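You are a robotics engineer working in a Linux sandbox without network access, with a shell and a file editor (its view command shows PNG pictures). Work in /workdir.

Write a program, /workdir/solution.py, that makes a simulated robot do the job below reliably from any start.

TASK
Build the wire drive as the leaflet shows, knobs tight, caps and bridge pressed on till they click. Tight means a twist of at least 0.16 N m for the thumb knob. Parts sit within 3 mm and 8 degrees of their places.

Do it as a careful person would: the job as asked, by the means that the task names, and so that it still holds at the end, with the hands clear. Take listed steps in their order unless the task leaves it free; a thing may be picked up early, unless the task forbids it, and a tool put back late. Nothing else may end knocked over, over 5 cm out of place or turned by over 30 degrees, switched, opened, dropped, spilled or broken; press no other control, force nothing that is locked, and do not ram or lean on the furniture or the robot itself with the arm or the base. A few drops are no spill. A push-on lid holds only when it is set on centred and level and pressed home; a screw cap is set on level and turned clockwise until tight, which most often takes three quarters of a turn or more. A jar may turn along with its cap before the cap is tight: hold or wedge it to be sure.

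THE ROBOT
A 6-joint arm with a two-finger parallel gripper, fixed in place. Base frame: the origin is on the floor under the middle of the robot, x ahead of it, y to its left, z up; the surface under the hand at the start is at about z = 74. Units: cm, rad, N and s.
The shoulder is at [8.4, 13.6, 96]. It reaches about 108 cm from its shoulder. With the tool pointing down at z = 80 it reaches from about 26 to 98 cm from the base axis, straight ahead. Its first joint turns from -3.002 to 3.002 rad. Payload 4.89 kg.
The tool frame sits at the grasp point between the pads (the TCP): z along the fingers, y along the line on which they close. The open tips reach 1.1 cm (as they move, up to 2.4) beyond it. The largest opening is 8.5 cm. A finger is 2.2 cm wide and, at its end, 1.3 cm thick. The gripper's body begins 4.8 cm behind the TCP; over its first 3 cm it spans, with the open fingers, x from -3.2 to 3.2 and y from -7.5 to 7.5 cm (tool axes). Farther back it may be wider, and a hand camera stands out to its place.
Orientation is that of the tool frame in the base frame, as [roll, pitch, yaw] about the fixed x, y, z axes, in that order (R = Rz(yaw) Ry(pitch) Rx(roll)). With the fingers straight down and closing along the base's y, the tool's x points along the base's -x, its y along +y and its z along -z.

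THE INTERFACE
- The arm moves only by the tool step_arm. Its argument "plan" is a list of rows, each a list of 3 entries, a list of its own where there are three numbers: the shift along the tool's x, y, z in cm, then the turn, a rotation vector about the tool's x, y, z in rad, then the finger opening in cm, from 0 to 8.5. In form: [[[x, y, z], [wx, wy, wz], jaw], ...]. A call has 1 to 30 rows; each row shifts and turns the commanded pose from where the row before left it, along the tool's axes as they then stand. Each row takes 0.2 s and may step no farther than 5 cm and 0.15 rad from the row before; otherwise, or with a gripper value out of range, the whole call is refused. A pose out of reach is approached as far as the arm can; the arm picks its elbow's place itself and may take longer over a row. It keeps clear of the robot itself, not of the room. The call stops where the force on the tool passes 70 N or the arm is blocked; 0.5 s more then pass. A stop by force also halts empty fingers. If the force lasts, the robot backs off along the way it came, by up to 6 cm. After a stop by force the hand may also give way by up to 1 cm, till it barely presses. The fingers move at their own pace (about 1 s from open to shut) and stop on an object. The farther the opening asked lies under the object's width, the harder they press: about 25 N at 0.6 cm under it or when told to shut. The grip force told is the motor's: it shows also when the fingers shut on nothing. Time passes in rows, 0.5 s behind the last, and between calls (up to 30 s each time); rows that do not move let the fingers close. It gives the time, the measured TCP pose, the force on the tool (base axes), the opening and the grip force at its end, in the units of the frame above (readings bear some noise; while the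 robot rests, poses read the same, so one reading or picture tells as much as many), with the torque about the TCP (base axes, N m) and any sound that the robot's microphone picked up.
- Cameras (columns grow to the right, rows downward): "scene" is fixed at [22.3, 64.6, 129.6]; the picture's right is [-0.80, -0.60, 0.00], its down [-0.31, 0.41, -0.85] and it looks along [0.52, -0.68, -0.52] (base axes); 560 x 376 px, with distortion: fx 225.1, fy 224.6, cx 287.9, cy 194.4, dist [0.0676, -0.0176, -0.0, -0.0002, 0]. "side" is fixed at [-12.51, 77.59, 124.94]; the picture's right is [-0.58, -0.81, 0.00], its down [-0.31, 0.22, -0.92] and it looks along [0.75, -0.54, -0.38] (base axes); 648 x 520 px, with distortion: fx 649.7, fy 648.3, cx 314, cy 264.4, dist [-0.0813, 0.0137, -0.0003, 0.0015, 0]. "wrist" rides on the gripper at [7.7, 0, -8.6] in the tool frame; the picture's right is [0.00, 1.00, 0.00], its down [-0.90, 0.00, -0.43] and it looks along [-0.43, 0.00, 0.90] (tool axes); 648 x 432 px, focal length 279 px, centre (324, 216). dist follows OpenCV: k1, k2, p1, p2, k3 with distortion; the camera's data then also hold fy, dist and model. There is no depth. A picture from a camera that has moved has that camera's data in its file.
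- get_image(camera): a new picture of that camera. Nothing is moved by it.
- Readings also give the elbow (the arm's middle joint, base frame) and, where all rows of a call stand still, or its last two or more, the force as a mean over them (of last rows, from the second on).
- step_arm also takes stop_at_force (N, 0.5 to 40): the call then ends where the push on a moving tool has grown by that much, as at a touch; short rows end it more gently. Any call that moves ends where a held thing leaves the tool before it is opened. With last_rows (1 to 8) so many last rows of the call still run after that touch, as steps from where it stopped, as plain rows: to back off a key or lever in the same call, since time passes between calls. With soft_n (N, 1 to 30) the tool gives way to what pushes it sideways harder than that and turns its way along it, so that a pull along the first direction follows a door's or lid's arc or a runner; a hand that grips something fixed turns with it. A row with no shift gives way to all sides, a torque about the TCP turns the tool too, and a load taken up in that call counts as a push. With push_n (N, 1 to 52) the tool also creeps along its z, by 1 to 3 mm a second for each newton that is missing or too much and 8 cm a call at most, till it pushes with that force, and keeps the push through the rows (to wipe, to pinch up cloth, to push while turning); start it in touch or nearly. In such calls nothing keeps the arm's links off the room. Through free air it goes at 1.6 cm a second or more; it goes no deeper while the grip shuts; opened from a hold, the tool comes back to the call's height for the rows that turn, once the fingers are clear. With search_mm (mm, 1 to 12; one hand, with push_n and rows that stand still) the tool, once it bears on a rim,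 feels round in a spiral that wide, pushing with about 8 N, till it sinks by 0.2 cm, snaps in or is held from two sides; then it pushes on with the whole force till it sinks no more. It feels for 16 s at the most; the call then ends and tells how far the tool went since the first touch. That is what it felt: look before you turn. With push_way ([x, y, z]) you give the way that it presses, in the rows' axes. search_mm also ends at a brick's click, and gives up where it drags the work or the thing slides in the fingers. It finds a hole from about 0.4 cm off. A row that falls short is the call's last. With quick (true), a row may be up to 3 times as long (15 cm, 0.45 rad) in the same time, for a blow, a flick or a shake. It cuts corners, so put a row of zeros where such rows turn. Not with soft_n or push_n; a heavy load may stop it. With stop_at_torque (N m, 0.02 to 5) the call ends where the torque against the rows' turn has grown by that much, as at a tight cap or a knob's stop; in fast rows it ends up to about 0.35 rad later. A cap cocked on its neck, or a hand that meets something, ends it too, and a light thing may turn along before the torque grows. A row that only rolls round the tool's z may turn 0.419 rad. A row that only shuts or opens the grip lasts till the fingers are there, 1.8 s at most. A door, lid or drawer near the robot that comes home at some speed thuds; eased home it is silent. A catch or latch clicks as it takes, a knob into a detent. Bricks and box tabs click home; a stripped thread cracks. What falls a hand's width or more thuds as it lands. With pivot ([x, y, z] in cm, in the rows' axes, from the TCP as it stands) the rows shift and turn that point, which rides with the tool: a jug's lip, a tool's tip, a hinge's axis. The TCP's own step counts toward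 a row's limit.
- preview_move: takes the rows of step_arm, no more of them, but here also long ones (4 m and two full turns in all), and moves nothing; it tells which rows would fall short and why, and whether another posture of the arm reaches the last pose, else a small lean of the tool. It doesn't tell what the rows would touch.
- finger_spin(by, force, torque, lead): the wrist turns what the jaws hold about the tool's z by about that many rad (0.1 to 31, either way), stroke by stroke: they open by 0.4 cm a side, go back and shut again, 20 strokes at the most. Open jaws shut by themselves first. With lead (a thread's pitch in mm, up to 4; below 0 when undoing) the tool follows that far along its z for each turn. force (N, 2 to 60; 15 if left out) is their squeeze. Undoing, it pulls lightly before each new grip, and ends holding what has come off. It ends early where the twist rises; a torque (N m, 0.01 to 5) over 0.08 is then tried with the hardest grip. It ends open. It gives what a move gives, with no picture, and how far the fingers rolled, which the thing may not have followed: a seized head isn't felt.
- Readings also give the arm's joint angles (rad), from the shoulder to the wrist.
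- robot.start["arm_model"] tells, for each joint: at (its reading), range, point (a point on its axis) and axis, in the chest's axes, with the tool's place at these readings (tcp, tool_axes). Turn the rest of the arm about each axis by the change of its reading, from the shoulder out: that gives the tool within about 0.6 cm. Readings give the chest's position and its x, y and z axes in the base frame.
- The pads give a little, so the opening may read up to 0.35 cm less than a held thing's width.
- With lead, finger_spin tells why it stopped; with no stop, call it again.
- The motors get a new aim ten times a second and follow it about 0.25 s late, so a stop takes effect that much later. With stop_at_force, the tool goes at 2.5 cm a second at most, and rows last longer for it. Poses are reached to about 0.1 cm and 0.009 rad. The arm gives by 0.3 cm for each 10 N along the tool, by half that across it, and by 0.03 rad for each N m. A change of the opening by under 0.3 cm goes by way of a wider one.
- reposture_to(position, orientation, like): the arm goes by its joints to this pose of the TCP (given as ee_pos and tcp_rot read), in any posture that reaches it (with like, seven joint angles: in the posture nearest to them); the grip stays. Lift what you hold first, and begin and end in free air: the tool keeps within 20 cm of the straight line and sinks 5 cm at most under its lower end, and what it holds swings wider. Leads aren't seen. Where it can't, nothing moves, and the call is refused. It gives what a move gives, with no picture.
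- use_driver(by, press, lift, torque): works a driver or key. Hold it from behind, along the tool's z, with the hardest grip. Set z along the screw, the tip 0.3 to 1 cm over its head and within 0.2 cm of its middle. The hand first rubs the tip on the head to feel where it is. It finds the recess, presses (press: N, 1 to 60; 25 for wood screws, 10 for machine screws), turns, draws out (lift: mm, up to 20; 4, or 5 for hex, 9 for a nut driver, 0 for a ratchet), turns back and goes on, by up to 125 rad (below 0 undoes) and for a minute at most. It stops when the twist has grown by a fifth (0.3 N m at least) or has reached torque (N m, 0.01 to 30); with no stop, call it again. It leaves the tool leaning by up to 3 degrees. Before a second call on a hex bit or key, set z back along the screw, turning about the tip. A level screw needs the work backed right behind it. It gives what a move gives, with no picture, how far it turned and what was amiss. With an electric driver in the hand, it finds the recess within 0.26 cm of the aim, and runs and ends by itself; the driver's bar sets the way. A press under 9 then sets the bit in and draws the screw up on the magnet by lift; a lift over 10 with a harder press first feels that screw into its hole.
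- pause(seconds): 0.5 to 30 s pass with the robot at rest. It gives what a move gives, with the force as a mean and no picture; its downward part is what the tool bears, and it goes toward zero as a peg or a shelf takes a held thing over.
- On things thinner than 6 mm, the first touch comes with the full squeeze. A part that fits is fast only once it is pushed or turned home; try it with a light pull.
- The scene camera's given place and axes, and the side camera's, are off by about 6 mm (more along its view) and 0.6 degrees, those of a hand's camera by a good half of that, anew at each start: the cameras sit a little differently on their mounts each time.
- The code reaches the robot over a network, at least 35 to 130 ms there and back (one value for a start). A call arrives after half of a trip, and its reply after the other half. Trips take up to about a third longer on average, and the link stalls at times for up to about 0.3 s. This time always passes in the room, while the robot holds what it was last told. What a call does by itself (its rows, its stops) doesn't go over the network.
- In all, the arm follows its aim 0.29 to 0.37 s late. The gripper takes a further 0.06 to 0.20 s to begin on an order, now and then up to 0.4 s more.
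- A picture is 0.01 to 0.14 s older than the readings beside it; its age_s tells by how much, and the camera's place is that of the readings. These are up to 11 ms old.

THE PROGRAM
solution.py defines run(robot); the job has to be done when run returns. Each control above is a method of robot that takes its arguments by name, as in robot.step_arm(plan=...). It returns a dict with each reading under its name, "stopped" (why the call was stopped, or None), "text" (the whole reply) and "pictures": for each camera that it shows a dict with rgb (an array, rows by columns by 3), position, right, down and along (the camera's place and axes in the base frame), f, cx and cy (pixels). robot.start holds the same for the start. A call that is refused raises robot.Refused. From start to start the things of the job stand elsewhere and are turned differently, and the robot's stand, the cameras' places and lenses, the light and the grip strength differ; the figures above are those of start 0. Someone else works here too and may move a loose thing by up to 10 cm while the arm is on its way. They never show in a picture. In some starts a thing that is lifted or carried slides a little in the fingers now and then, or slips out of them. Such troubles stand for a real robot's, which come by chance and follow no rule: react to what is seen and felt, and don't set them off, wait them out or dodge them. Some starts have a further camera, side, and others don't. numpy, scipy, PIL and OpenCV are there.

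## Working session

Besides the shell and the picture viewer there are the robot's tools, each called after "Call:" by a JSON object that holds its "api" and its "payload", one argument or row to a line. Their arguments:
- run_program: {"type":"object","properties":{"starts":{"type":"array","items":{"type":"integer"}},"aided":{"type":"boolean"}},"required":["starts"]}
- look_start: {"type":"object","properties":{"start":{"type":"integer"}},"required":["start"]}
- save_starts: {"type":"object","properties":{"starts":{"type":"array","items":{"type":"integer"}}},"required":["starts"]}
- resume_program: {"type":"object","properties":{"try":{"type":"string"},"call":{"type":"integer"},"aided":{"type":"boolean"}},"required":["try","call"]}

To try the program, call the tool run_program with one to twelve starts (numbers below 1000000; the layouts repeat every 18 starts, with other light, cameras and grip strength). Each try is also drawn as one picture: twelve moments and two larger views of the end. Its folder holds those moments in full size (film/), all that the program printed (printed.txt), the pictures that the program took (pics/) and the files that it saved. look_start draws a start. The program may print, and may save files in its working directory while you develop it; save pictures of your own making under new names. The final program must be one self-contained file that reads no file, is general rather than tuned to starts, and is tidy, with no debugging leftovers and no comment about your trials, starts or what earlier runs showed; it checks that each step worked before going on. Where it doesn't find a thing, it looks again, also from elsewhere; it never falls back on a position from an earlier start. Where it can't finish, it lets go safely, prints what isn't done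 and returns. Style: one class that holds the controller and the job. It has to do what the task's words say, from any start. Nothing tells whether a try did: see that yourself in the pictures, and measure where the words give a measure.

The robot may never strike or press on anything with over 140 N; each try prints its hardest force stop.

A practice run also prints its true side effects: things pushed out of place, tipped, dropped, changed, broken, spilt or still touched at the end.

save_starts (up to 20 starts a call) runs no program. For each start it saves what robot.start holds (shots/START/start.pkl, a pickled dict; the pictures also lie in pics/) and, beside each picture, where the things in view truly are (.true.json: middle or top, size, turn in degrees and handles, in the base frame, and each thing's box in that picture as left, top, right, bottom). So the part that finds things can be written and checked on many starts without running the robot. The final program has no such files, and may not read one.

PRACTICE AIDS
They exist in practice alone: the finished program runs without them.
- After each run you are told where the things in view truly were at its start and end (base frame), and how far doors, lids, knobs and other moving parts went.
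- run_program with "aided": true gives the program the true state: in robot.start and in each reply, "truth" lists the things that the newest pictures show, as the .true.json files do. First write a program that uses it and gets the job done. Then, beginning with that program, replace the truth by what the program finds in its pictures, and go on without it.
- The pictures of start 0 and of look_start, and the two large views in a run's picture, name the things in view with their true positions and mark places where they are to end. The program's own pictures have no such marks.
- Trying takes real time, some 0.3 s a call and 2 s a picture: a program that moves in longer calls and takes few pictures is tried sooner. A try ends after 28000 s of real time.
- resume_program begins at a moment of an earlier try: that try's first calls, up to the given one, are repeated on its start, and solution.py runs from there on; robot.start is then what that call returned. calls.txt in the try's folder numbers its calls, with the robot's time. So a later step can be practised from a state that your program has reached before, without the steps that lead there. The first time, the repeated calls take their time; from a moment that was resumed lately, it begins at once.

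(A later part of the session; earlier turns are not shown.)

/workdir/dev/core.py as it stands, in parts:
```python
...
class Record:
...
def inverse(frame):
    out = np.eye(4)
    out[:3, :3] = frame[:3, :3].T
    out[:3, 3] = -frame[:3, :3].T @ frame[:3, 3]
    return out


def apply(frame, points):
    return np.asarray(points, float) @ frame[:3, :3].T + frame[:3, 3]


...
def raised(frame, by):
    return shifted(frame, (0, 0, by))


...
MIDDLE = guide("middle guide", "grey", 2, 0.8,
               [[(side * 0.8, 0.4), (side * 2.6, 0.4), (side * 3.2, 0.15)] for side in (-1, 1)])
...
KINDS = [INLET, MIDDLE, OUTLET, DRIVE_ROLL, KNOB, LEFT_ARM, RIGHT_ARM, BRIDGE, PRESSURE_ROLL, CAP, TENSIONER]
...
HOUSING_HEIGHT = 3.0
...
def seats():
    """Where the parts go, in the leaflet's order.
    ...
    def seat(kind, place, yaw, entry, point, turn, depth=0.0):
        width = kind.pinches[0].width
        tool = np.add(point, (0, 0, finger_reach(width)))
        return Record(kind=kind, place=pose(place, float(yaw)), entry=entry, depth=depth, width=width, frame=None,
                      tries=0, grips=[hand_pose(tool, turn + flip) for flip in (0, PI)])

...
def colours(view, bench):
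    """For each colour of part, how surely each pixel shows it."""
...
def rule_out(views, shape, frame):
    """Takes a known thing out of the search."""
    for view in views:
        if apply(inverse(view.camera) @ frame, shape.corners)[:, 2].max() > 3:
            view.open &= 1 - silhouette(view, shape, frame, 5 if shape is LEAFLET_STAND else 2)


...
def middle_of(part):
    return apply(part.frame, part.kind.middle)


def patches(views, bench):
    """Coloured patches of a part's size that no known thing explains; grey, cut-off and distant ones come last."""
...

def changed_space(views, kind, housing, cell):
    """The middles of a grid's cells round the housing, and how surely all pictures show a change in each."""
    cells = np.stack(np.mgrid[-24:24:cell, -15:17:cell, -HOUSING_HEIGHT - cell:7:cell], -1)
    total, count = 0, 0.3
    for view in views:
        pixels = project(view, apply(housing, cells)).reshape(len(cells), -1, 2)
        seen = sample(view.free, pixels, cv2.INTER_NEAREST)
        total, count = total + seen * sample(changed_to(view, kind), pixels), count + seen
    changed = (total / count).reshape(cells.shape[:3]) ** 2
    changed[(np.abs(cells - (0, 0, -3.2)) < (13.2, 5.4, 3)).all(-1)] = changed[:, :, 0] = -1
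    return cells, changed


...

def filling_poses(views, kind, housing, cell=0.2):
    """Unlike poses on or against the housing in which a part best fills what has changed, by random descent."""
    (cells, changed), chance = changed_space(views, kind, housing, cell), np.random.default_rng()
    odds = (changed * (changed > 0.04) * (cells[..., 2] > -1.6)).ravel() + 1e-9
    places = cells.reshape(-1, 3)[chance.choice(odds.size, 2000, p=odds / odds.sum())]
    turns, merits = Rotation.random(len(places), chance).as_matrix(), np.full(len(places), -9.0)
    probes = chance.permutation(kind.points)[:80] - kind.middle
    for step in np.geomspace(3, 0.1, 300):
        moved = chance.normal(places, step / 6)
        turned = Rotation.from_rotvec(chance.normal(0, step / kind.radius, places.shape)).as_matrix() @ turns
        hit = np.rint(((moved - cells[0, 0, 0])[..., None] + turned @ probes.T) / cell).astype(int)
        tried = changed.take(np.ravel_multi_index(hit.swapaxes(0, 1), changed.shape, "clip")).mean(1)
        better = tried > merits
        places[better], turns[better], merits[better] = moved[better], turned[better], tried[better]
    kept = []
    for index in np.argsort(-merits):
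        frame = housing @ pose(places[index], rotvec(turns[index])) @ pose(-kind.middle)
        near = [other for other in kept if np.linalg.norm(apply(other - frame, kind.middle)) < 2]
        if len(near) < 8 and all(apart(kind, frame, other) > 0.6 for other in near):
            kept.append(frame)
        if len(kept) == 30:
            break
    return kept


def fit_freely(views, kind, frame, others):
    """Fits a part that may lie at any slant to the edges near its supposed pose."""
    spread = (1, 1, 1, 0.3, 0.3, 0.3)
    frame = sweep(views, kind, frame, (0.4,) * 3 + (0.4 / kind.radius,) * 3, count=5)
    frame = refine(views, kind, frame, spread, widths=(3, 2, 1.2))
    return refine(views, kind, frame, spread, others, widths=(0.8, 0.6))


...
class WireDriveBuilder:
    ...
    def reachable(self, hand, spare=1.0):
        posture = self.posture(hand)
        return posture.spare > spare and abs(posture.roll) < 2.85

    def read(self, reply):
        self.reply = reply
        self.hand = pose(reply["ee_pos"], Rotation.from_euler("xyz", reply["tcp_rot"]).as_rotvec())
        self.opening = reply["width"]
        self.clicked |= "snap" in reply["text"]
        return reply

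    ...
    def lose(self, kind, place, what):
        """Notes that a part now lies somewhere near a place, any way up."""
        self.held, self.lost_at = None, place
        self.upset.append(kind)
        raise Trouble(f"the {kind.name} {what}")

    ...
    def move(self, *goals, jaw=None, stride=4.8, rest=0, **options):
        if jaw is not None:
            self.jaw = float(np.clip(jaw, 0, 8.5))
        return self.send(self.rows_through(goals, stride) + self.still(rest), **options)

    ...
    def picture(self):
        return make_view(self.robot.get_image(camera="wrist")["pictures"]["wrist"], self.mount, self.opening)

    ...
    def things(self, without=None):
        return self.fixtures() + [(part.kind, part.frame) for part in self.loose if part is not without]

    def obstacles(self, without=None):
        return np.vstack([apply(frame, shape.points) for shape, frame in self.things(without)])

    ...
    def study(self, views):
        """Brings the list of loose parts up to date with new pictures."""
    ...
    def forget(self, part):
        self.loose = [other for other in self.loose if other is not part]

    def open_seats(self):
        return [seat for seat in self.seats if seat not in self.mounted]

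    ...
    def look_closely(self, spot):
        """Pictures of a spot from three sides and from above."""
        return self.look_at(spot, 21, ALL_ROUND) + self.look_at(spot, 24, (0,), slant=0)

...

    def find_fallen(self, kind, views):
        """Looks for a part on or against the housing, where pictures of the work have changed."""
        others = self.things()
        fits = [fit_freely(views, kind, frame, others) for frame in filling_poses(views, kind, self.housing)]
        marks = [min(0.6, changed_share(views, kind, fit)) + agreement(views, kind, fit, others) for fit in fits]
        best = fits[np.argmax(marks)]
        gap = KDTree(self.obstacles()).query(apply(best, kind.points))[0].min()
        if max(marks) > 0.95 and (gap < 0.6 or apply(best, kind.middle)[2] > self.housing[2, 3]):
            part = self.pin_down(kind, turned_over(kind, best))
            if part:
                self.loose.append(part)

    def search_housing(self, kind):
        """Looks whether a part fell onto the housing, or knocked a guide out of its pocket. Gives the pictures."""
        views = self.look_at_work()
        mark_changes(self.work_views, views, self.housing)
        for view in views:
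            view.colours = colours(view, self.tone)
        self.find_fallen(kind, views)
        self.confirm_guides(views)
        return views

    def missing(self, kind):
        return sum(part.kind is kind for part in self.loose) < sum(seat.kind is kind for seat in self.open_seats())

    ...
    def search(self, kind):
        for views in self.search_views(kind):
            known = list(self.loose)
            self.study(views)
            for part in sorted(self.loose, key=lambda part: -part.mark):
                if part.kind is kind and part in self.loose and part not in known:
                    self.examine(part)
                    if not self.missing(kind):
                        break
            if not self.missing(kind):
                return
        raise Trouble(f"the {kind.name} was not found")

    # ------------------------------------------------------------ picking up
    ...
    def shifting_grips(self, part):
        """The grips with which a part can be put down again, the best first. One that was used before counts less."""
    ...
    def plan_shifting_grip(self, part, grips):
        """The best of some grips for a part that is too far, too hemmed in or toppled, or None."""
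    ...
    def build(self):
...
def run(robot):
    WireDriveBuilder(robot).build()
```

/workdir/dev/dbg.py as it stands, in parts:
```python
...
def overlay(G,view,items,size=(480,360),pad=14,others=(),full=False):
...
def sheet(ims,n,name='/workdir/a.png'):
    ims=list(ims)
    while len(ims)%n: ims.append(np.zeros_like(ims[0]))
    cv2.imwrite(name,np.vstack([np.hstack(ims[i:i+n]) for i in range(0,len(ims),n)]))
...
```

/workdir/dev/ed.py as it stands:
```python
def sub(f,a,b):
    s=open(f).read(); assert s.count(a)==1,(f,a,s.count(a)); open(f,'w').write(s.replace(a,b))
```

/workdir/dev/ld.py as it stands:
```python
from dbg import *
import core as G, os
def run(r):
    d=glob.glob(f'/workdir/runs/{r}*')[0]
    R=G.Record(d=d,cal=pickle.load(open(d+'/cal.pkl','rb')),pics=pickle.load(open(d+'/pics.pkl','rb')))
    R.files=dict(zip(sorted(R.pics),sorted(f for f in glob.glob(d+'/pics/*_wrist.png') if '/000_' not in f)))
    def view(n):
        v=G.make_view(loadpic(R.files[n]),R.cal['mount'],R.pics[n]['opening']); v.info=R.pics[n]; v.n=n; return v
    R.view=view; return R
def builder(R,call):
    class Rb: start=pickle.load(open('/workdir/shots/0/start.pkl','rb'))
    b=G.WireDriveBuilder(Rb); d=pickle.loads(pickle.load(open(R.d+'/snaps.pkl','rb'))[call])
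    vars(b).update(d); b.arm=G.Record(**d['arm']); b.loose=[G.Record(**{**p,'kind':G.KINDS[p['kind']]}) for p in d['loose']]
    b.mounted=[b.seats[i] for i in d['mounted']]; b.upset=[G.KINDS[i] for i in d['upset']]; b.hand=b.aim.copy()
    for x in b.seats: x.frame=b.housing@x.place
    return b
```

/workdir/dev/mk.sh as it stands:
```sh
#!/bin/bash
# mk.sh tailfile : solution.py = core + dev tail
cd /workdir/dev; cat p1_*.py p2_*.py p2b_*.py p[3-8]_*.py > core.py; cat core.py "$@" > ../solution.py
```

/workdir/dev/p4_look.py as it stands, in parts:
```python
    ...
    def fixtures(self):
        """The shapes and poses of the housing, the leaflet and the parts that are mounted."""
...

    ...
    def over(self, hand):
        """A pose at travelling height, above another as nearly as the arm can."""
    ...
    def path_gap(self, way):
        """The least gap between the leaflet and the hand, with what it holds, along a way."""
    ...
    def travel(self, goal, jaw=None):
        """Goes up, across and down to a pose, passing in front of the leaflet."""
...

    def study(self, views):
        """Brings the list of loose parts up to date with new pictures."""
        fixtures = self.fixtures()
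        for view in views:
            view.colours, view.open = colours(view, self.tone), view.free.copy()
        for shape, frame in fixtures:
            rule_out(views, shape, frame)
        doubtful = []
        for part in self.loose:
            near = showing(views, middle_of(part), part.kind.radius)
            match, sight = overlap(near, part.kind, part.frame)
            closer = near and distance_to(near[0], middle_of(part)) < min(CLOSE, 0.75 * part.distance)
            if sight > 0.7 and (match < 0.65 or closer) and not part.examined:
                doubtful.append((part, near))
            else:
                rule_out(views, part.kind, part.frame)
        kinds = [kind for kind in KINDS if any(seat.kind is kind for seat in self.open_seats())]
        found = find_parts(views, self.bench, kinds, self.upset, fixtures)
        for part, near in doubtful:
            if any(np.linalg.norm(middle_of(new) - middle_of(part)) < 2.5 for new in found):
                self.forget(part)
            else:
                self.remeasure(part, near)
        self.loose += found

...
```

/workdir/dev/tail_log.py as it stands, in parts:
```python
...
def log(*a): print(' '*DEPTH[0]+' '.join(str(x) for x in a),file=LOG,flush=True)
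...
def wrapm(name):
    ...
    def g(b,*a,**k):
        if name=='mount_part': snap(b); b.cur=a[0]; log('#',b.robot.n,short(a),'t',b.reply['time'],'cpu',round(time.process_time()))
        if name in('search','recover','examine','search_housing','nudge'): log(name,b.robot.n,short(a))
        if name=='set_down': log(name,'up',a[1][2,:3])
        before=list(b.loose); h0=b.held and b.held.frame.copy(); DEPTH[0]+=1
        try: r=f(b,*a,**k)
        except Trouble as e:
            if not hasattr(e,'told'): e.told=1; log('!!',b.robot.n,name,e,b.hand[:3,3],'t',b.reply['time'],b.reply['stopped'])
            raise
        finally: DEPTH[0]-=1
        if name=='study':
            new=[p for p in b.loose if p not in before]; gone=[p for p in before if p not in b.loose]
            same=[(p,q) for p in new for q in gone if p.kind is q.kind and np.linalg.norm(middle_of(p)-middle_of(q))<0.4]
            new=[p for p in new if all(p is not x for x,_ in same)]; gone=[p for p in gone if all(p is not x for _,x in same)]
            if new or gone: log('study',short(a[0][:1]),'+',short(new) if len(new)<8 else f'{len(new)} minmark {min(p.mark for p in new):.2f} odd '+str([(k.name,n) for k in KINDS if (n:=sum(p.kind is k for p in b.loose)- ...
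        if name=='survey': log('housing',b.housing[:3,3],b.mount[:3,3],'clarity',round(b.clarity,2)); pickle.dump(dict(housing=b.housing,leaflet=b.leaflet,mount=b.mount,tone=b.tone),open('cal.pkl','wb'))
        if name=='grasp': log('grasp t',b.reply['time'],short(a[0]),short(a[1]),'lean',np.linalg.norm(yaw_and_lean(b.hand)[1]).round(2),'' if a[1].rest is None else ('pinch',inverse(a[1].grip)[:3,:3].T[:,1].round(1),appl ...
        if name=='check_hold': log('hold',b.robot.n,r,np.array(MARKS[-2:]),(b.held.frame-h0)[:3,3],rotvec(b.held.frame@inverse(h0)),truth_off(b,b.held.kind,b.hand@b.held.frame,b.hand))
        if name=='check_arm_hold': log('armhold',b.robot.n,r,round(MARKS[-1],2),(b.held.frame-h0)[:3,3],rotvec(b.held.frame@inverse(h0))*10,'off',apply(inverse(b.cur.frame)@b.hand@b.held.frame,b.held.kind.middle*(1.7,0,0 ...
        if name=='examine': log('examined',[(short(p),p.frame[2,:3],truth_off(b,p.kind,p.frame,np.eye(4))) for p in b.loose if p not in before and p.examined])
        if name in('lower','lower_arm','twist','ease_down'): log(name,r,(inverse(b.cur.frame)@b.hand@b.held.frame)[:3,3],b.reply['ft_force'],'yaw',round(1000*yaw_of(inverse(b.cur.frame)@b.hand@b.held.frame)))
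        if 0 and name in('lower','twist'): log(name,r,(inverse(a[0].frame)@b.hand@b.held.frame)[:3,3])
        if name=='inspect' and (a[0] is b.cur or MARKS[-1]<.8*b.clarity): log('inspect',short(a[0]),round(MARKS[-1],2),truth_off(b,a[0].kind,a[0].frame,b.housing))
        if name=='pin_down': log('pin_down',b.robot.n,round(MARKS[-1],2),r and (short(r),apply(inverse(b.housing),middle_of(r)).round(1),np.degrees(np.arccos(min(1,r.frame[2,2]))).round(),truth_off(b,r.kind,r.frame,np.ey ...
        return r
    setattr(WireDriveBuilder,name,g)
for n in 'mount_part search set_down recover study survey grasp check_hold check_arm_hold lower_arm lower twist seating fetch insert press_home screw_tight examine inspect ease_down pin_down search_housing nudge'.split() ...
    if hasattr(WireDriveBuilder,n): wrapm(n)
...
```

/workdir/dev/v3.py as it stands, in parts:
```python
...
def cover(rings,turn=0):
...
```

View /workdir/a.png

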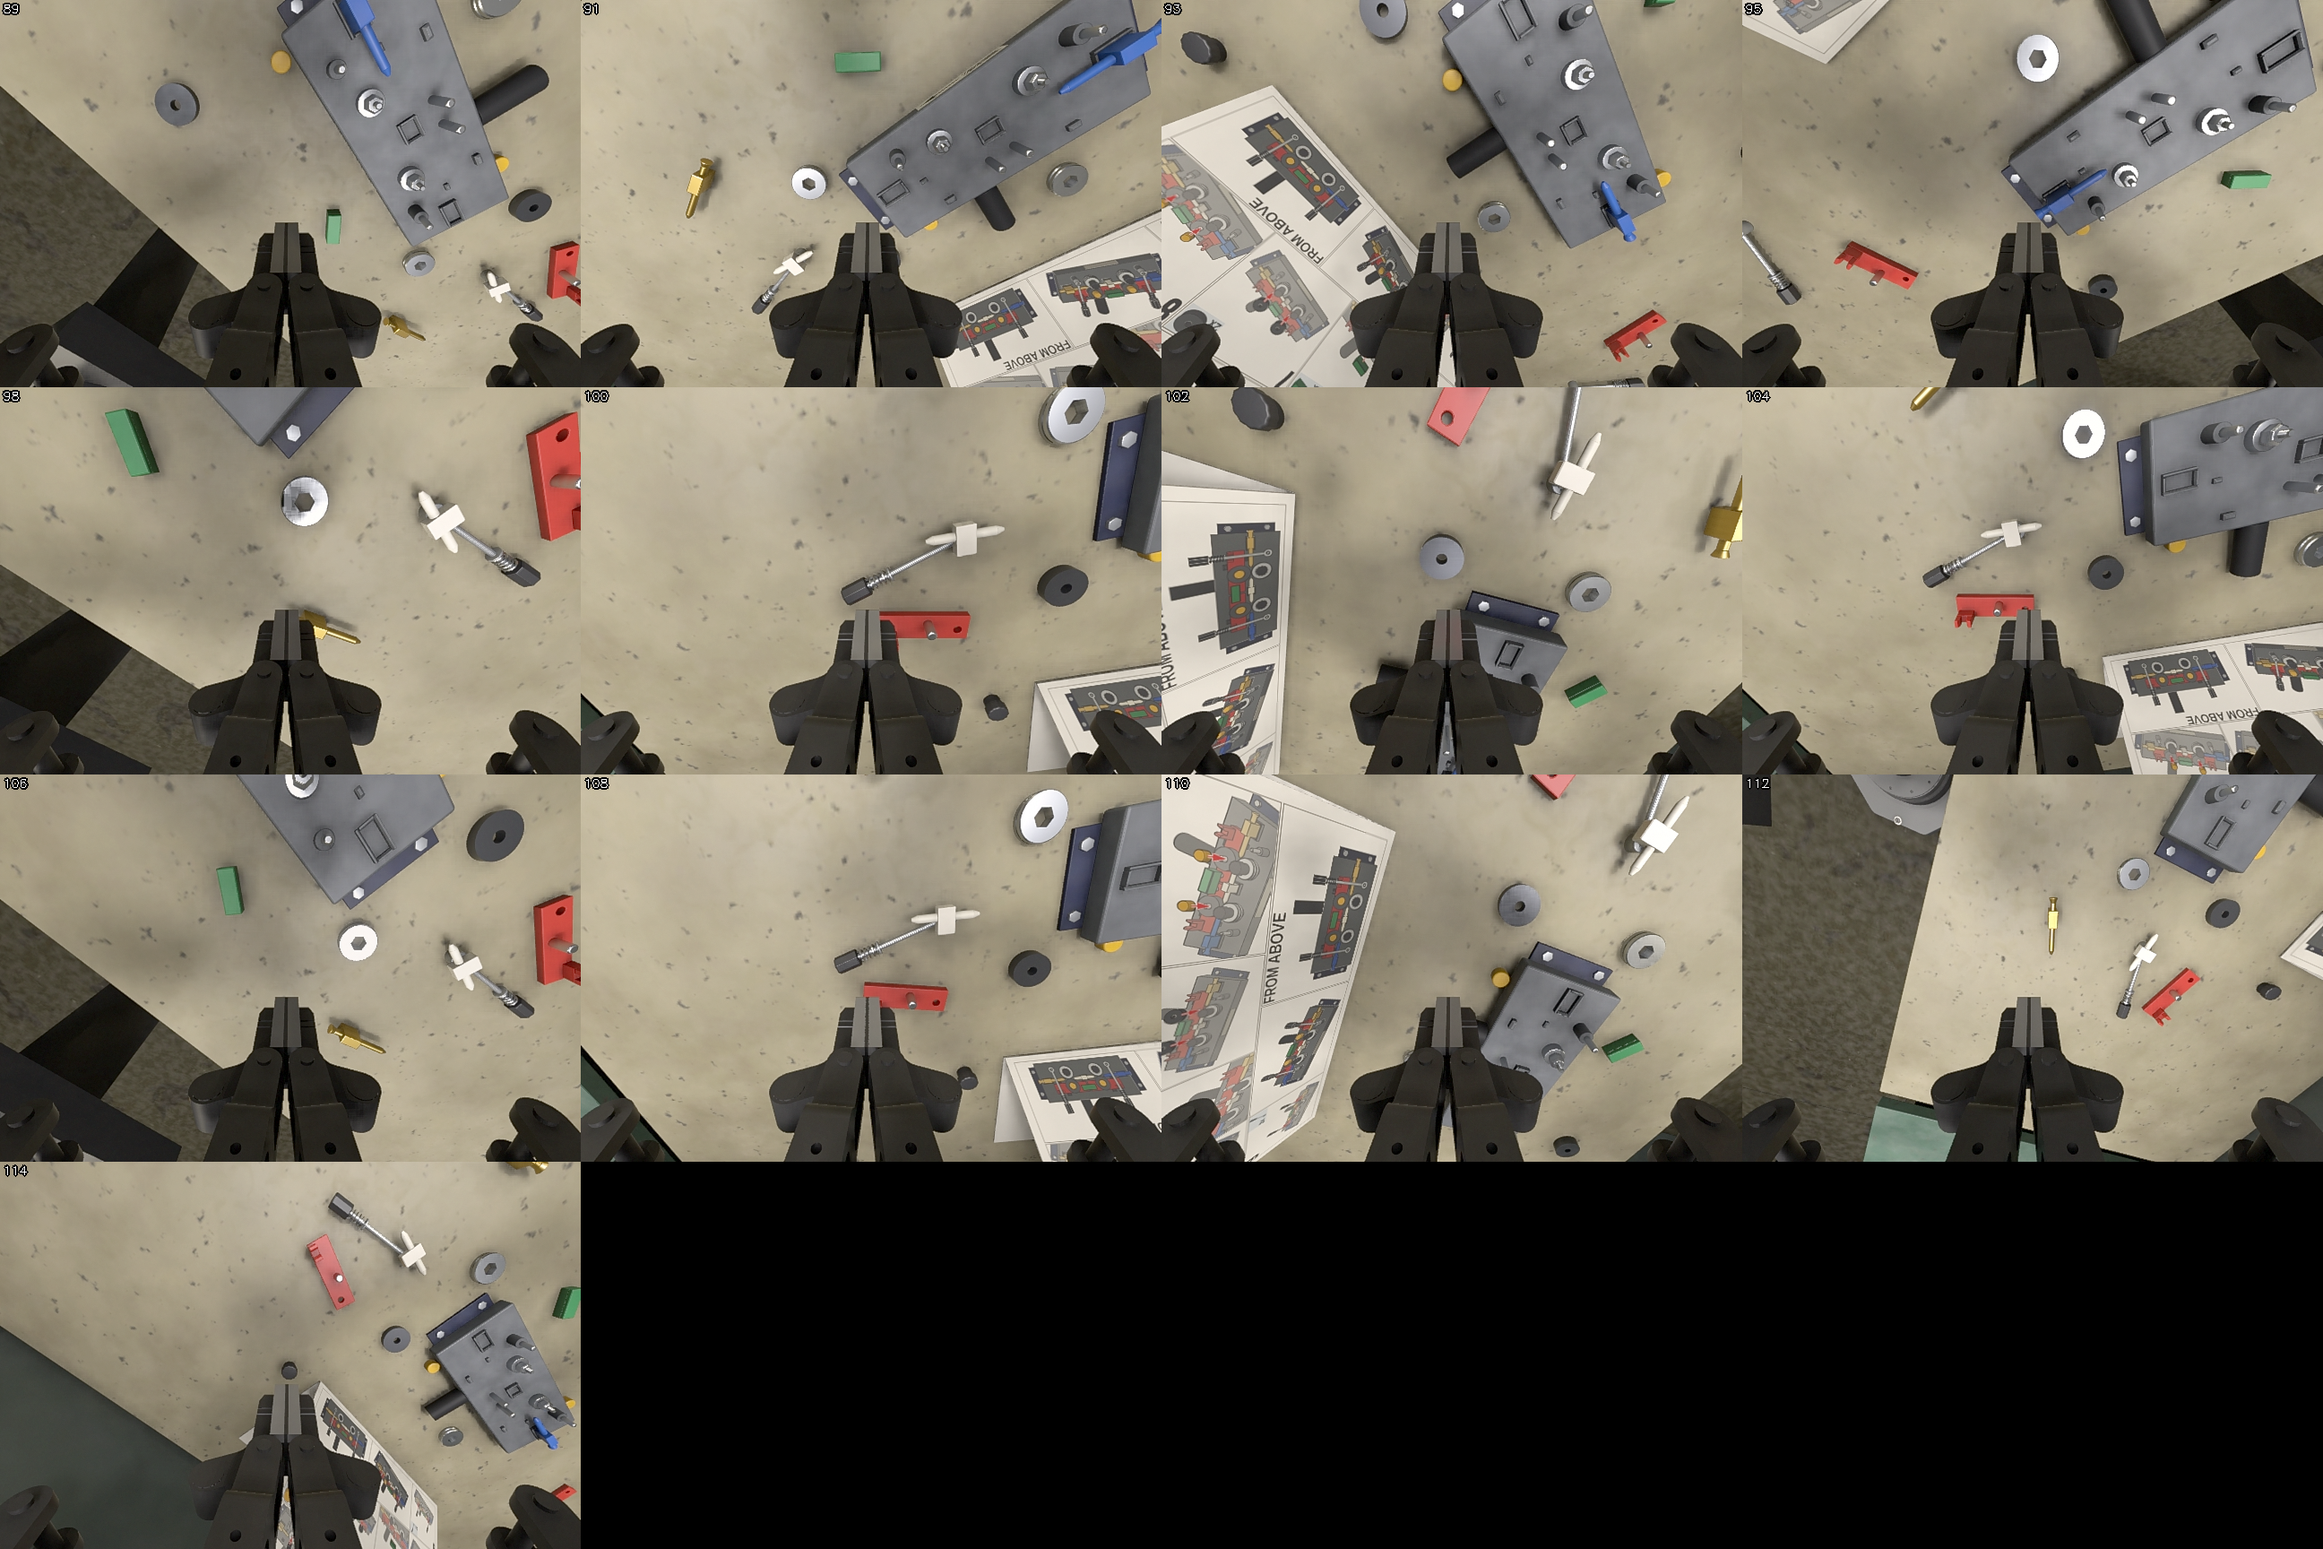

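```bash
cd /workdir/dev; cp -r /workdir/dev /workdir/dev_bak_029; cat tail_fall.py tail_drop.py; cat dbg.py | head -40; python - <<'E'
from ed import sub
f='p2b_fallen.py'
sub(f,'''def changed_space(views, kind, housing, cell):
    """The middles of a grid's cells round the housing, and how surely all pictures show a change in each."""
    cells = np.stack(np.mgrid[-24:24:cell, -15:17:cell, -HOUSING_HEIGHT - cell:7:cell], -1)
''','''def changed_space(views, kind, housing, spot, reach, cell):
    """A grid of cells round a spot, in the housing's frame, and how surely all pictures show a change in each."""
    cells = np.stack(np.mgrid[-reach[0]:reach[0]:cell, -reach[1]:reach[1]:cell, -HOUSING_HEIGHT - cell:7:cell], -1)
    cells += apply(inverse(housing), spot) * (1, 1, 0)
''')
sub(f,'''def filling_poses(views, kind, housing, cell=0.2):
    """Unlike poses on or against the housing in which a part best fills what has changed, by random descent."""
    (cells, changed), chance = changed_space(views, kind, housing, cell), np.random.default_rng()
''','''def filling_poses(views, kind, housing, spot, reach, cell=0.2):
    """Unlike poses round a spot in which a part best fills what has changed, by random descent."""
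    (cells, changed), chance = changed_space(views, kind, housing, spot, reach, cell), np.random.default_rng()
''')
f='p4_look.py'
sub(f,'''    def find_fallen(self, kind, views):
        """Looks for a part on or against the housing, where pictures of the work have changed."""
        others = self.things()
        fits = [fit_freely(views, kind, frame, others) for frame in filling_poses(views, kind, self.housing)]
''','''    def find_fallen(self, kind, views, spot, reach):
        """Looks round a spot for a part that lies on or against something, where the pictures show a change."""
        others, frames = self.things(), filling_poses(views, kind, self.housing, spot, reach)
        fits = [fit_freely(views, kind, frame, others) for frame in frames]
''')
sub(f,"self.find_fallen(kind, views)\n","self.find_fallen(kind, views, apply(self.housing, (0, 1, 0)), (24, 16))\n")
E
cat > z1.py <<'E'
from ld import *
from core import *
from ld import run
R=run('029_start134'); b=builder(R,87); b.tone=R.cal['tone']
for lo,hi in ((89,95),(106,110),(112,114),(116,138),(158,180)):
    views=[R.view(n) for n in sorted(R.pics) if lo<=n<=hi]
    for v in views: v.colours,v.open=colours(v,b.tone),v.free.copy()
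    for s,f in b.things(): rule_out(views,s,f)
    P=patches(views,b.bench)
    print(lo,[(p.colour,p.spot[:2].round().tolist(),round(len(p.pixels[0])*(p.distance/279)**2,1),int(p.cut)) for p in P])
E
bash mk.sh tail_log.py; python z1.py
```

```text
def MAIN(b):
    rng=np.random.default_rng(int(abs(b.robot.start['pictures']['wrist']['rgb'].sum()))%100000)
    todo=[b.seats[i] for i in rng.choice(16,NDROP,replace=False)]; real=b.insert
    def insert(seat):
        if seat in todo:
            todo.remove(seat)
            h=seat.frame@inverse(b.held.frame); h[:2,3]=apply(b.housing,(rng.uniform(-11,11),rng.uniform(-4,4),0))[:2]
            b.travel(b.over(pose(h[:3,3],rng.uniform(-.5,.5))@pose(-h[:3,3])@h))
            b.held=None; b.move(jaw=b.opening+1.5,rest=2); b.picture()
            log('DROPPED',[(apply(inverse(b.housing),t['centre']).round(1),t['tilt']) for t in b.robot.truth if t['name']==seat.kind.name])
            b.lose(seat.kind,b.hand[:3,3],'test drop')
        real(seat)
    b.insert=insert
    b.build()
NDROP=5
def MAIN(b):
    b.survey(); seed=int(abs(b.robot.start['pictures']['wrist']['rgb'].sum()))%100000; rng=np.random.default_rng(seed)
    first={67:0,68:5,69:9,70:12}.get(START(b),0); OUT=[]
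    for seat in b.seats[:first]:
        for _ in range(3):
            if b.attempt(b.mount_part,seat): break
            b.attempt(b.recover,seat)
    before=b.look_at_work()
    for seat in b.open_seats()[::1 if first else 2]:
        b.cur=seat; log('#',b.robot.n,short(seat))
        if not any(b.attempt(b.fetch,seat) for _ in range(2)): continue
        try:
            h=seat.frame@inverse(b.held.frame); h[:2,3]=apply(b.housing,(rng.uniform(-12,12),rng.uniform(-5,5),0))[:2]
            b.travel(b.over(pose(h[:3,3],rng.uniform(-.5,.5))@pose(-h[:3,3])@h))
        except Trouble: pass
        b.release(1.5); after=b.look_at_work()
        OUT.append(dict(kind=KINDS.index(seat.kind),before=[v.picture['n'] for v in before],after=[v.picture['n'] for v in after],mounted=[b.seats.index(x) for x in b.mounted],at=h[:3,3]))
        log('DROPPED',h[:3,3],[(t['centre'],t['tilt']) for t in b.robot.truth if t['name']==seat.kind.name])
        before=after; b.seats=[x for x in b.seats if x is not seat]; pickle.dump(OUT,open('drops.pkl','wb'))
def START(b):
    ys={round(t['centre'][1]) for t in b.robot.start['truth'] if t['name']=='inlet guide'}
    return {28:67,42:68,30:69,69:70}.get(ys.pop() if ys else 0,0)
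import sys,pickle,cv2,numpy as np
sys.path.insert(0,'/workdir/dev')
np.set_printoptions(suppress=True, linewidth=200, precision=3)
def gam(im,g=0.6): return (255*(np.clip(im,0,255)/255.)**g).astype(np.uint8)
def overlay(G,view,items,size=(480,360),pad=14,others=(),full=False):
    E=[G.edges_in(view,s,f,others,2) for s,f in items]; E=[e for e in E if e]
    P=np.vstack([G.project(view,G.apply(f,s.corners)) for s,f in items])
    lo=np.clip(P.min(0)-pad,0,[600,400]);hi=np.clip(P.max(0)+pad,40,[648,432])
    if full: lo=np.zeros(2);hi=np.array([648,432.])
    k=min(size[0]/(hi-lo)[0],size[1]/(hi-lo)[1]); c=(lo+hi)/2
    M=np.array([[-k,0,size[0]/2+k*c[0]],[0,-k,size[1]/2+k*c[1]]])
    im=cv2.warpAffine(gam(view.image)[:,:,::-1].copy(),M,size,flags=cv2.INTER_CUBIC)
    for e in E:
        for p,r in zip(e.pixels@M[:,:2].T+M[:,2],e.rim):
            cv2.circle(im,(int(p[0]*16),int(p[1]*16)),14,(0,255,0) if r else (255,255,0),-1,cv2.LINE_AA,4)
    return im
def label(im,t):
    cv2.putText(im,t,(3,14),0,0.45,(0,0,0),3); cv2.putText(im,t,(3,14),0,0.45,(255,255,255),1); return im
def sheet(ims,n,name='/workdir/a.png'):
    ims=list(ims)
    while len(ims)%n: ims.append(np.zeros_like(ims[0]))
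    cv2.imwrite(name,np.vstack([np.hstack(ims[i:i+n]) for i in range(0,len(ims),n)]))
def solidfit(G,groups,shape):
    """per solid: shifts of the six bounding faces"""
    for k,c in enumerate(list(shape.solids)+list(shape.holes)):
        lo,hi=c.min(0),c.max(0); A=[];b=[];w=[]
        for views,frame in groups:
            for e in G.gather(views,shape,frame,(),6):
                o,s=G.nearest_edges(e,2.0); m=shape.owner[e.ids]==k
                t=(shape.points[e.ids][m]-lo)/np.maximum(hi-lo,1e-6); sl=e.slope[m]@frame[:3,:3]
                A.append(np.c_[sl*(1-t),sl*t]);b.append(o[m]);w.append(s[m]**2)
        A=np.vstack(A);b=np.concatenate(b);w=np.concatenate(w);x=np.zeros(6)
        for wd in (2,1.2,0.8,0.6,0.5,0.5):
            ww=w/(1+((b-A@x)/wd)**2)**2; x=np.linalg.solve(A.T*ww@A+np.eye(6)*30,A.T*ww@b)
        print(k,len(b),'lo',lo.round(2),'hi',hi.round(2),'-> lo',(lo+x[:3]).round(2),'hi',(hi+x[3:]).round(2))
import json,glob
def loadpic(f):
    j=json.load(open(f[:-4]+'.json')); j['rgb']=cv2.imread(f)[:,:,::-1].copy(); return j
def paint(c):
    return (255*np.clip(c['red'][...,None]*[0,0,1]+c['blue'][...,None]*[1,.3,0]+c['green'][...,None]*[0,1,0]+c['yellow'][...,None]*[0,1,1]+c['grey'][...,None]*[.6,.6,.6]+c['pale'][...,None]*[.4,.4,.4],0,1)).astype(np.uint8)
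89 [('grey', [75.0, 9.0], np.float64(2.3), 1), ('grey', [95.0, 33.0], np.float64(22.6), 1), ('grey', [70.0, -19.0], np.float64(1.2), 1), ('grey', [36.0, 31.0], np.float64(26.5), 1), ('grey', [68.0, -20.0], np.float64(2.8), 1), ('grey', [31.0, 11.0], np.float64(107.3), 1), ('grey', [68.0, -20.0], np.float64(5.0), 1), ('grey', [35.0, 6.0], np.float64(57.6), 1)]
106 [('grey', [36.0, 13.0], np.float64(10.2), 0), ('grey', [68.0, -19.0], np.float64(1.5), 1), ('grey', [70.0, -17.0], np.float64(1.1), 1), ('grey', [68.0, -15.0], np.float64(1.8), 1), ('grey', [67.0, -18.0], np.float64(14.7), 1), ('grey', [68.0, -20.0], np.float64(4.6), 1), ('grey', [80.0, -64.0], np.float64(7.2), 1)]
112 [('grey', [37.0, -34.0], np.float64(2.9), 0), ('grey', [25.0, -33.0], np.float64(2.0), 0), ('grey', [32.0, -12.0], np.float64(92.5), 1), ('grey', [67.0, -17.0], np.float64(7.1), 1), ('grey', [69.0, -15.0], np.float64(1.5), 1), ('grey', [70.0, -18.0], np.float64(1.8), 1), ('grey', [16.0, -19.0], np.float64(41.6), 1)]
116 [('grey', [68.0, -19.0], np.float64(1.9), 1), ('grey', [77.0, 9.0], np.float64(2.9), 1), ('grey', [68.0, -20.0], np.float64(6.7), 1), ('grey', [68.0, -20.0], np.float64(4.4), 1), ('grey', [70.0, -19.0], np.float64(3.2), 1)]
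158 [('grey', [36.0, -37.0], np.float64(1.7), 0), ('grey', [37.0, -45.0], np.float64(7.0), 0), ('grey', [36.0, -44.0], np.float64(6.1), 0), ('grey', [19.0, -41.0], np.float64(2.3), 0), ('grey', [36.0, -25.0], np.float64(4.9), 0), ('grey', [37.0, -63.0], np.float64(7.7), 0), ('grey', [36.0, -32.0], np.float64(3.5), 0), ('grey', [37.0, -63.0], np.float64(3.0), 0), ('grey', [68.0, -19.0], np.float64(3.1), 1), ('grey', [68.0, -15.0], np.float64(1.6), 1), ('grey', [29.0, -12.0], np.float64(2.0), 1), ('grey', [69.0, -15.0], np.float64(1.4), 1), ('grey', [35.0, 50.0], np.float64(82.3), 1), ('grey', [68.0, -20.0], np.float64(2.6), 1), ('grey', [70.0, -19.0], np.float64(1.8), 1), ('grey', [121.0, -12.0], np.float64(11.5), 1)]
```

```bash
cd /workdir/dev; python - <<'E'
from ed import sub
f='p4_look.py'
sub(f,'''    def missing(self, kind):''','''    def search_heap(self, kind, views):
        """Looks whether a part fell onto another, where most patches of its colour are still unexplained."""
        self.loose = [part for other in KINDS for part in self.likeliest(other)]
        for shape, frame in self.things():
            rule_out(views, shape, frame)
        spots = np.reshape([patch.spot for patch in patches(views, self.bench) if patch.colour == kind.colour], (-1, 3))
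        spots = spots[KDTree(self.obstacles()).query(spots)[0] < kind.radius + 1]
        if len(spots):
            spot = spots[max(KDTree(spots).query_ball_point(spots, kind.radius + 1), key=len)].mean(0)
            views = self.look_closely(spot)
            for view in views:
                view.colours, view.open = colours(view, self.tone), view.free.copy()
            for shape, frame in self.things():
                rule_out(views, shape, frame)
            for view in views:
                view.changed = 0.3 + 0.7 * view.open
            self.find_fallen(kind, views, spot, (kind.radius + 3,) * 2)

    def likeliest(self, kind):
        """The best supposed parts of a kind, no more than there can be."""
        parts = sorted((part for part in self.loose if part.kind is kind), key=lambda part: -part.mark)
        return parts[:sum(seat.kind is kind for seat in self.open_seats())]

    def missing(self, kind):''')
sub(f,'''                    if not self.missing(kind):
                        break
            if not self.missing(kind):
''','''                    if not self.missing(kind):
                        break
            if self.missing(kind):
                self.search_heap(kind, views)
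            if not self.missing(kind):
''')
t=open('tail_log.py').read()
t=t.replace("'search_housing','nudge')","'search_housing','nudge','search_heap')").replace("search_housing nudge'","search_housing nudge search_heap'")
open('tail_log.py','w').write(t)
E
cat > z1.py <<'E'
from ld import *
from core import *
from ld import run
import time
R=run('029_start134'); b=builder(R,87); b.tone=R.cal['tone']
V=lambda lo,hi:[R.view(n) for n in sorted(R.pics) if lo<=n<=hi]
b.look_closely=lambda spot:(print('look',spot),V(98,104))[1]
ims=[]
for k in range(3):
    views=V(106,110); t=time.time(); b.study(views); n=len(b.loose)
    b.search_heap(MIDDLE,views); print(time.time()-t,b.missing(MIDDLE))
    if not b.missing(MIDDLE):
        p=b.loose[-1]; print(middle_of(p),p.frame[2,:3],p.mark); ims+=[overlay(G,v,[(MIDDLE,p.frame)],size=(400,300)) for v in V(98,104)]
        pl=b.plan_shifting_grip(p,b.shifting_grips(p)); print(pl and (pl.mark,pl.width,pl.rest[2,:3]))
        b.forget(p)
sheet(ims[:8],4)
E
bash mk.sh tail_log.py; python z1.py
```

```text
look [ 68.026 -17.824  73.92 ]
look [ 67.953 -17.412  75.905]
36.96688961982727 False
[ 67.953 -17.413  75.905] [ 0.001 -1.     0.001] 1.9666432162520668
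(np.float64(9.929927820988903), 1.6, array([-0.,  0.,  1.]))
look [ 68.026 -17.824  73.92 ]
look [ 67.953 -17.412  75.905]
28.592182159423828 False
[ 67.953 -17.413  75.905] [ 0.001 -1.     0.001] 1.9666838061392697
(np.float64(9.929942828348109), 1.6, array([-0., -0.,  1.]))
look [ 68.026 -17.824  73.92 ]
look [ 67.953 -17.413  75.905]
31.101655960083008 False
[ 67.953 -17.413  75.905] [ 0.001 -1.     0.001] 1.9666257203117745
(np.float64(9.929979061784296), 1.6, array([-0.,  0.,  1.]))
```

View /workdir/a.png

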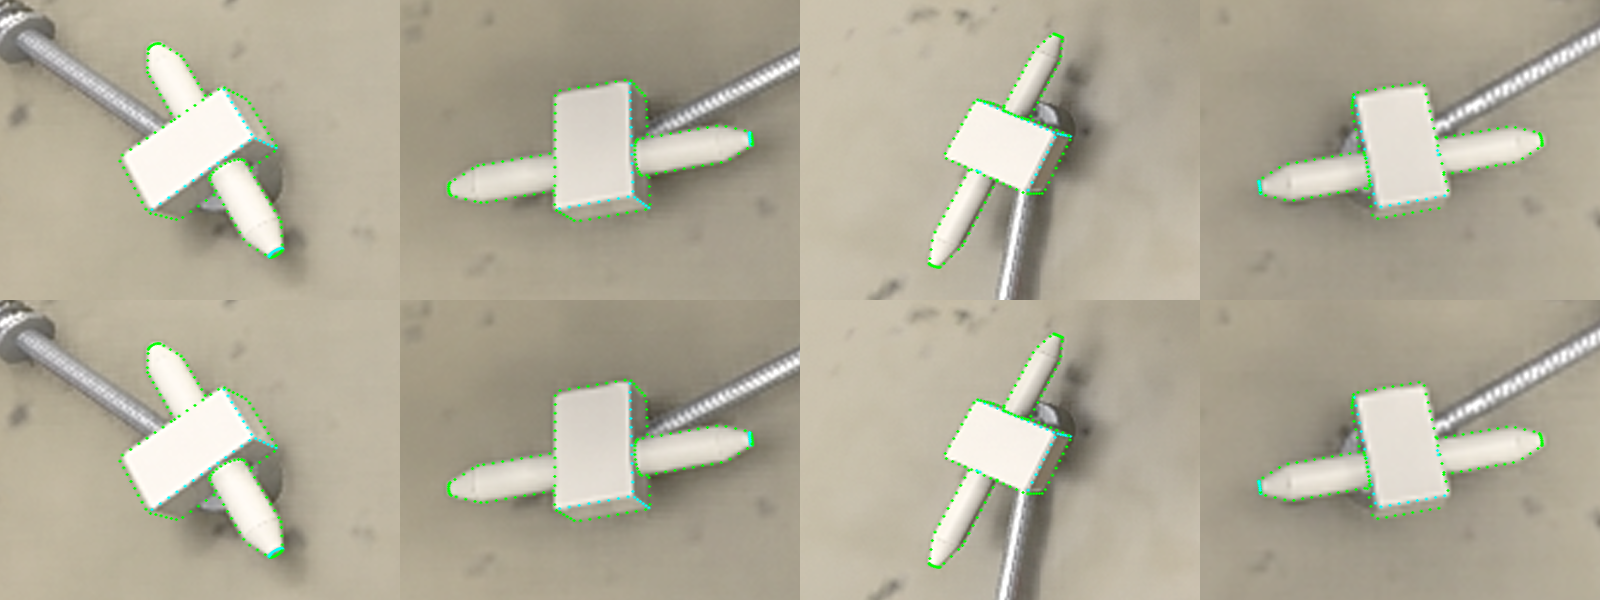

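```bash
cd /workdir/dev; python - <<'E'
from ed import sub
f='p4_look.py'
sub(f,'''        fixtures = self.fixtures()
        for view in views:
            view.colours, view.open = colours(view, self.tone), view.free.copy()
        for shape, frame in fixtures:
            rule_out(views, shape, frame)
        doubtful = []
''','''        fixtures, doubtful = self.fixtures(), []
        self.sift(views, fixtures)
''')
sub(f,'''    def study(self, views):''','''    def sift(self, views, things):
        """Sorts the pictures' pixels by colour, and leaves open to the search what known things do not cover."""
        for view in views:
            view.colours, view.open = colours(view, self.tone), view.free.copy()
        for shape, frame in things:
            rule_out(views, shape, frame)

    def study(self, views):''')
sub(f,'''        for view in views:
            view.colours = colours(view, self.tone)
        self.find_fallen(''','''        self.sift(views, [])
        self.find_fallen(''')
sub(f,'''            for view in views:
                view.colours = colours(view, self.tone)
            self.housing, self.leaflet''','''            self.sift(views, [])
            self.housing, self.leaflet''')
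sub(f,'''        for shape, frame in self.things():
            rule_out(views, shape, frame)
        spots =''','''        self.sift(views, self.things())
        spots =''')
sub(f,'''            for view in views:
                view.colours, view.open = colours(view, self.tone), view.free.copy()
            for shape, frame in self.things():
                rule_out(views, shape, frame)
            for view in views:
                view.changed''','''            self.sift(views, self.things())
            for view in views:
                view.changed''')
E
cat > tail_heap.py <<'E'
def MAIN(b):
    rng=np.random.default_rng(int(abs(b.robot.start['pictures']['wrist']['rgb'].sum()))%100000)
    todo=[b.seats[i] for i in rng.choice(13,NDROP,replace=False)]; real=b.insert
    def insert(seat):
        if seat in todo:
            todo.remove(seat)
            for _ in range(30):
                p=b.loose[rng.integers(len(b.loose))]; at=apply(p.frame,p.kind.points[rng.integers(len(p.kind.points))])[:2]
                h=seat.frame@inverse(b.held.frame); h[:2,3]+=at-apply(seat.frame,seat.kind.middle)[:2]; h=b.over(h)
                if b.reachable(h,3) and b.path_gap([h,h])>3 and at[0]>46: break
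            b.travel(h); b.move(raised(h,-3.5))
            b.held=None; b.move(jaw=b.opening+1.5,rest=2); b.move(raised(b.aim,5)); b.picture()
            log('DROPPED on',p.kind.name,at,[(t['name'],t['centre'],t['tilt']) for t in b.robot.truth if np.linalg.norm(np.array(t['centre'][:2])-at)<9 and t['name'] in (seat.kind.name,p.kind.name)])
            b.lose(seat.kind,b.hand[:3,3],'test drop')
        real(seat)
    b.insert=insert
    b.build()
NDROP=9
E
bash mk.sh tail_log.py tail_heap.py
```

```text
(no output)
```

Call:
{"api": "run_program", "payload": {
  "starts": [131,132,133],
  "aided": true
}}

```text
start 131: the program ran to its end; ended at 3230 s after 1033 calls; force stops 0; side effects: none; picture: runs/030_start131/film.png
truly, at the start (base frame, cm): inlet guide middle [77.6, 49.5, 75.3], turned 178.0 degrees; middle guide middle [64.0, 7.4, 75.3], turned 52.0 degrees; outlet guide middle [70.2, 16.8, 75.3], turned 115.0 degrees; drive roll middle [63.1, 54.9, 74.6], turned 158.0 degrees; left red arm middle [68.1, 77.3, 75.7], turned 152.0 degrees; pressure roll middle [57.0, 77.2, 74.6], turned 108.0 degrees; tensioner middle [59.5, 66.2, 74.9], turned 44.0 degrees; drive roll middle [54.2, 32.0, 74.6], turned -79.0 degrees; right red arm middle [72.8, 5.5, 75.7], turned -36.0 degrees; pressure roll middle [49.7, 16.9, 74.6], turned -64.0 degrees; tensioner middle [52.2, 2.4, 74.9], turned -146.0 degrees; thumb knob middle [78.0, 67.4, 75.0], turned -73.0 degrees; yellow cap middle [68.7, 29.9, 74.6], turned 104.0 degrees; thumb knob middle [51.7, 24.5, 75.0], turned -163.0 degrees; yellow cap middle [49.4, -13.5, 74.6], turned -24.0 degrees; green bridge middle [73.0, 37.1, 74.8], turned 104.0 degrees
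truly, at the end (base frame, cm): inlet guide middle [61.7, 34.9, 78.3], turned -90.0 degrees; middle guide middle [61.7, 25.0, 78.3], turned 90.0 degrees; outlet guide middle [61.7, 15.1, 78.3], turned 90.0 degrees; drive roll middle [59.7, 20.5, 78.6], turned 90.0 degrees; left red arm middle [75.0, 2.1, 77.2], turned -76.0 degrees; pressure roll middle [57.0, 77.2, 74.6], turned 108.0 degrees; tensioner middle [59.5, 66.2, 74.9], turned 44.0 degrees; drive roll middle [59.7, 29.5, 78.6], turned -30.0 degrees; right red arm middle [72.8, 5.6, 75.7], turned -35.0 degrees; pressure roll middle [49.7, 16.9, 74.6], turned -64.0 degrees; tensioner middle [52.3, 2.5, 74.9], turned -146.0 degrees; thumb knob middle [59.6, 20.5, 80.2], turned -27.0 degrees; yellow cap middle [68.7, 30.3, 74.6], turned 106.0 degrees; thumb knob middle [59.7, 29.5, 80.2], turned 43.0 degrees; yellow cap middle [49.4, -13.5, 74.6], turned -24.0 degrees; green bridge middle [73.0, 37.1, 74.8], turned 104.0 degrees
the outlet guide test drop
the outlet guide was not between the fingers
the drive roll test drop
the drive roll test drop
the thumb knob test drop
the left red arm test drop
the left red arm was not found
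the left red arm was not found
the left red arm was not found
the left red arm was not found
the left red arm was not found
the left red arm was not found
the left red arm was not found
Not mounted: left red arm, right red arm, green bridge, pressure roll, pressure roll, yellow cap, yellow cap, tensioner, tensioner

start 132: the program ran to its end; ended at 2526 s after 963 calls; force stops 0; side effects: none; picture: runs/030_start132/film.png
truly, at the start (base frame, cm): inlet guide middle [65.2, 27.6, 75.3], turned -122.0 degrees; middle guide middle [82.6, 7.9, 75.3], turned 151.0 degrees; outlet guide middle [69.3, -27.5, 75.3], turned 26.0 degrees; drive roll middle [73.8, 30.3, 74.6], turned -74.0 degrees; left red arm middle [54.5, 22.7, 75.7], turned -153.0 degrees; pressure roll middle [60.2, 46.3, 74.6], turned 97.0 degrees; tensioner middle [76.6, 39.8, 74.9], turned -106.0 degrees; drive roll middle [87.0, -23.7, 74.6], turned -126.0 degrees; right red arm middle [58.7, -3.5, 75.7], turned 91.0 degrees; pressure roll middle [66.7, -14.1, 74.6], turned 97.0 degrees; tensioner middle [50.4, -39.5, 74.9], turned 2.0 degrees; thumb knob middle [59.7, 52.2, 75.0], turned 156.0 degrees; yellow cap middle [72.6, 24.7, 74.6], turned 71.0 degrees; thumb knob middle [57.5, -31.2, 75.0], turned 96.0 degrees; yellow cap middle [73.8, -21.2, 74.6], turned -150.0 degrees; green bridge middle [53.3, 5.3, 74.8], turned 5.0 degrees
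truly, at the end (base frame, cm): inlet guide middle [66.7, 14.9, 78.3], turned -90.0 degrees; middle guide middle [66.7, 5.0, 78.3], turned 90.0 degrees; outlet guide middle [66.7, -4.9, 78.3], turned 90.0 degrees; drive roll middle [64.6, 9.5, 78.6], turned 91.0 degrees; left red arm middle [69.2, 10.0, 78.7], turned -89.0 degrees; pressure roll middle [68.8, 0.5, 78.6], turned 59.0 degrees; tensioner middle [69.3, 13.6, 79.6], turned -90.0 degrees; drive roll middle [64.6, 0.5, 78.6], turned -150.0 degrees; right red arm middle [69.2, 0.0, 78.7], turned -90.0 degrees; pressure roll middle [68.7, 9.5, 78.6], turned 134.0 degrees; tensioner middle [69.3, -3.5, 79.6], turned -90.0 degrees; thumb knob middle [64.7, 9.5, 80.2], turned -11.0 degrees; yellow cap middle [68.8, 0.5, 79.9], turned -97.0 degrees; thumb knob middle [64.7, 0.5, 80.2], turned 18.0 degrees; yellow cap middle [68.7, 9.5, 79.9], turned 180.0 degrees; green bridge middle [69.5, 5.0, 79.7], turned -90.0 degrees
the inlet guide test drop
the outlet guide test drop
the drive roll test drop
the drive roll test drop
the thumb knob test drop
the left red arm test drop
the right red arm test drop
the pressure roll test drop
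the yellow cap test drop
The wire drive is built.

start 133: the program ran to its end; ended at 2986 s after 956 calls; force stops 0; side effects: none; picture: runs/030_start133/film.png
truly, at the start (base frame, cm): inlet guide middle [68.1, 73.1, 75.3], turned 71.0 degrees; middle guide middle [76.1, 19.4, 75.3], turned 67.0 degrees; outlet guide middle [56.6, -5.2, 75.3], turned 156.0 degrees; drive roll middle [84.4, 50.5, 74.6], turned -176.0 degrees; left red arm middle [70.9, 56.9, 75.7], turned -77.0 degrees; pressure roll middle [74.0, 27.9, 74.6], turned -41.0 degrees; tensioner middle [61.3, 71.1, 74.9], turned 2.0 degrees; drive roll middle [44.1, -15.0, 74.6], turned 73.0 degrees; right red arm middle [79.2, -16.3, 75.7], turned 165.0 degrees; pressure roll middle [76.7, -1.3, 74.6], turned 31.0 degrees; tensioner middle [63.1, -27.8, 74.9], turned -17.0 degrees; thumb knob middle [69.3, 42.2, 75.0], turned 131.0 degrees; yellow cap middle [51.8, 54.0, 74.6], turned -41.0 degrees; thumb knob middle [70.1, 5.0, 75.0], turned -100.0 degrees; yellow cap middle [69.0, -7.1, 74.6], turned 53.0 degrees; green bridge middle [43.1, 61.7, 74.8], turned 131.0 degrees
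truly, at the end (base frame, cm): inlet guide middle [61.7, 24.9, 78.3], turned -89.0 degrees; middle guide middle [61.7, 15.0, 78.3], turned 90.0 degrees; outlet guide middle [61.7, 5.1, 78.3], turned 90.0 degrees; drive roll middle [59.6, 10.5, 78.6], turned -90.0 degrees; left red arm middle [70.9, 56.9, 75.7], turned -77.0 degrees; pressure roll middle [74.0, 27.9, 74.6], turned -41.0 degrees; tensioner middle [61.3, 71.1, 74.9], turned 2.0 degrees; drive roll middle [59.7, 19.5, 78.6], turned -149.0 degrees; right red arm middle [79.2, -16.3, 75.7], turned 165.0 degrees; pressure roll middle [76.6, -1.3, 74.6], turned 31.0 degrees; tensioner middle [63.1, -27.8, 74.9], turned -17.0 degrees; thumb knob middle [82.3, -17.6, 76.0], turned -19.0 degrees; yellow cap middle [51.8, 54.0, 74.6], turned -41.0 degrees; thumb knob middle [70.1, 5.0, 75.0], turned -100.0 degrees; yellow cap middle [69.0, -7.1, 74.6], turned 53.0 degrees; green bridge middle [43.1, 61.7, 74.8], turned 131.0 degrees
the middle guide test drop
the outlet guide test drop
the drive roll test drop
the drive roll test drop
the drive roll was not between the fingers
the thumb knob test drop
the thumb knob was not found
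the thumb knob was not found
the thumb knob was not found
the thumb knob was not found
the thumb knob was not found
the thumb knob was not found
the thumb knob was not found
Not mounted: thumb knob, thumb knob, left red arm, right red arm, green bridge, pressure roll, pressure roll, yellow cap, yellow cap, tensioner, tensioner
```

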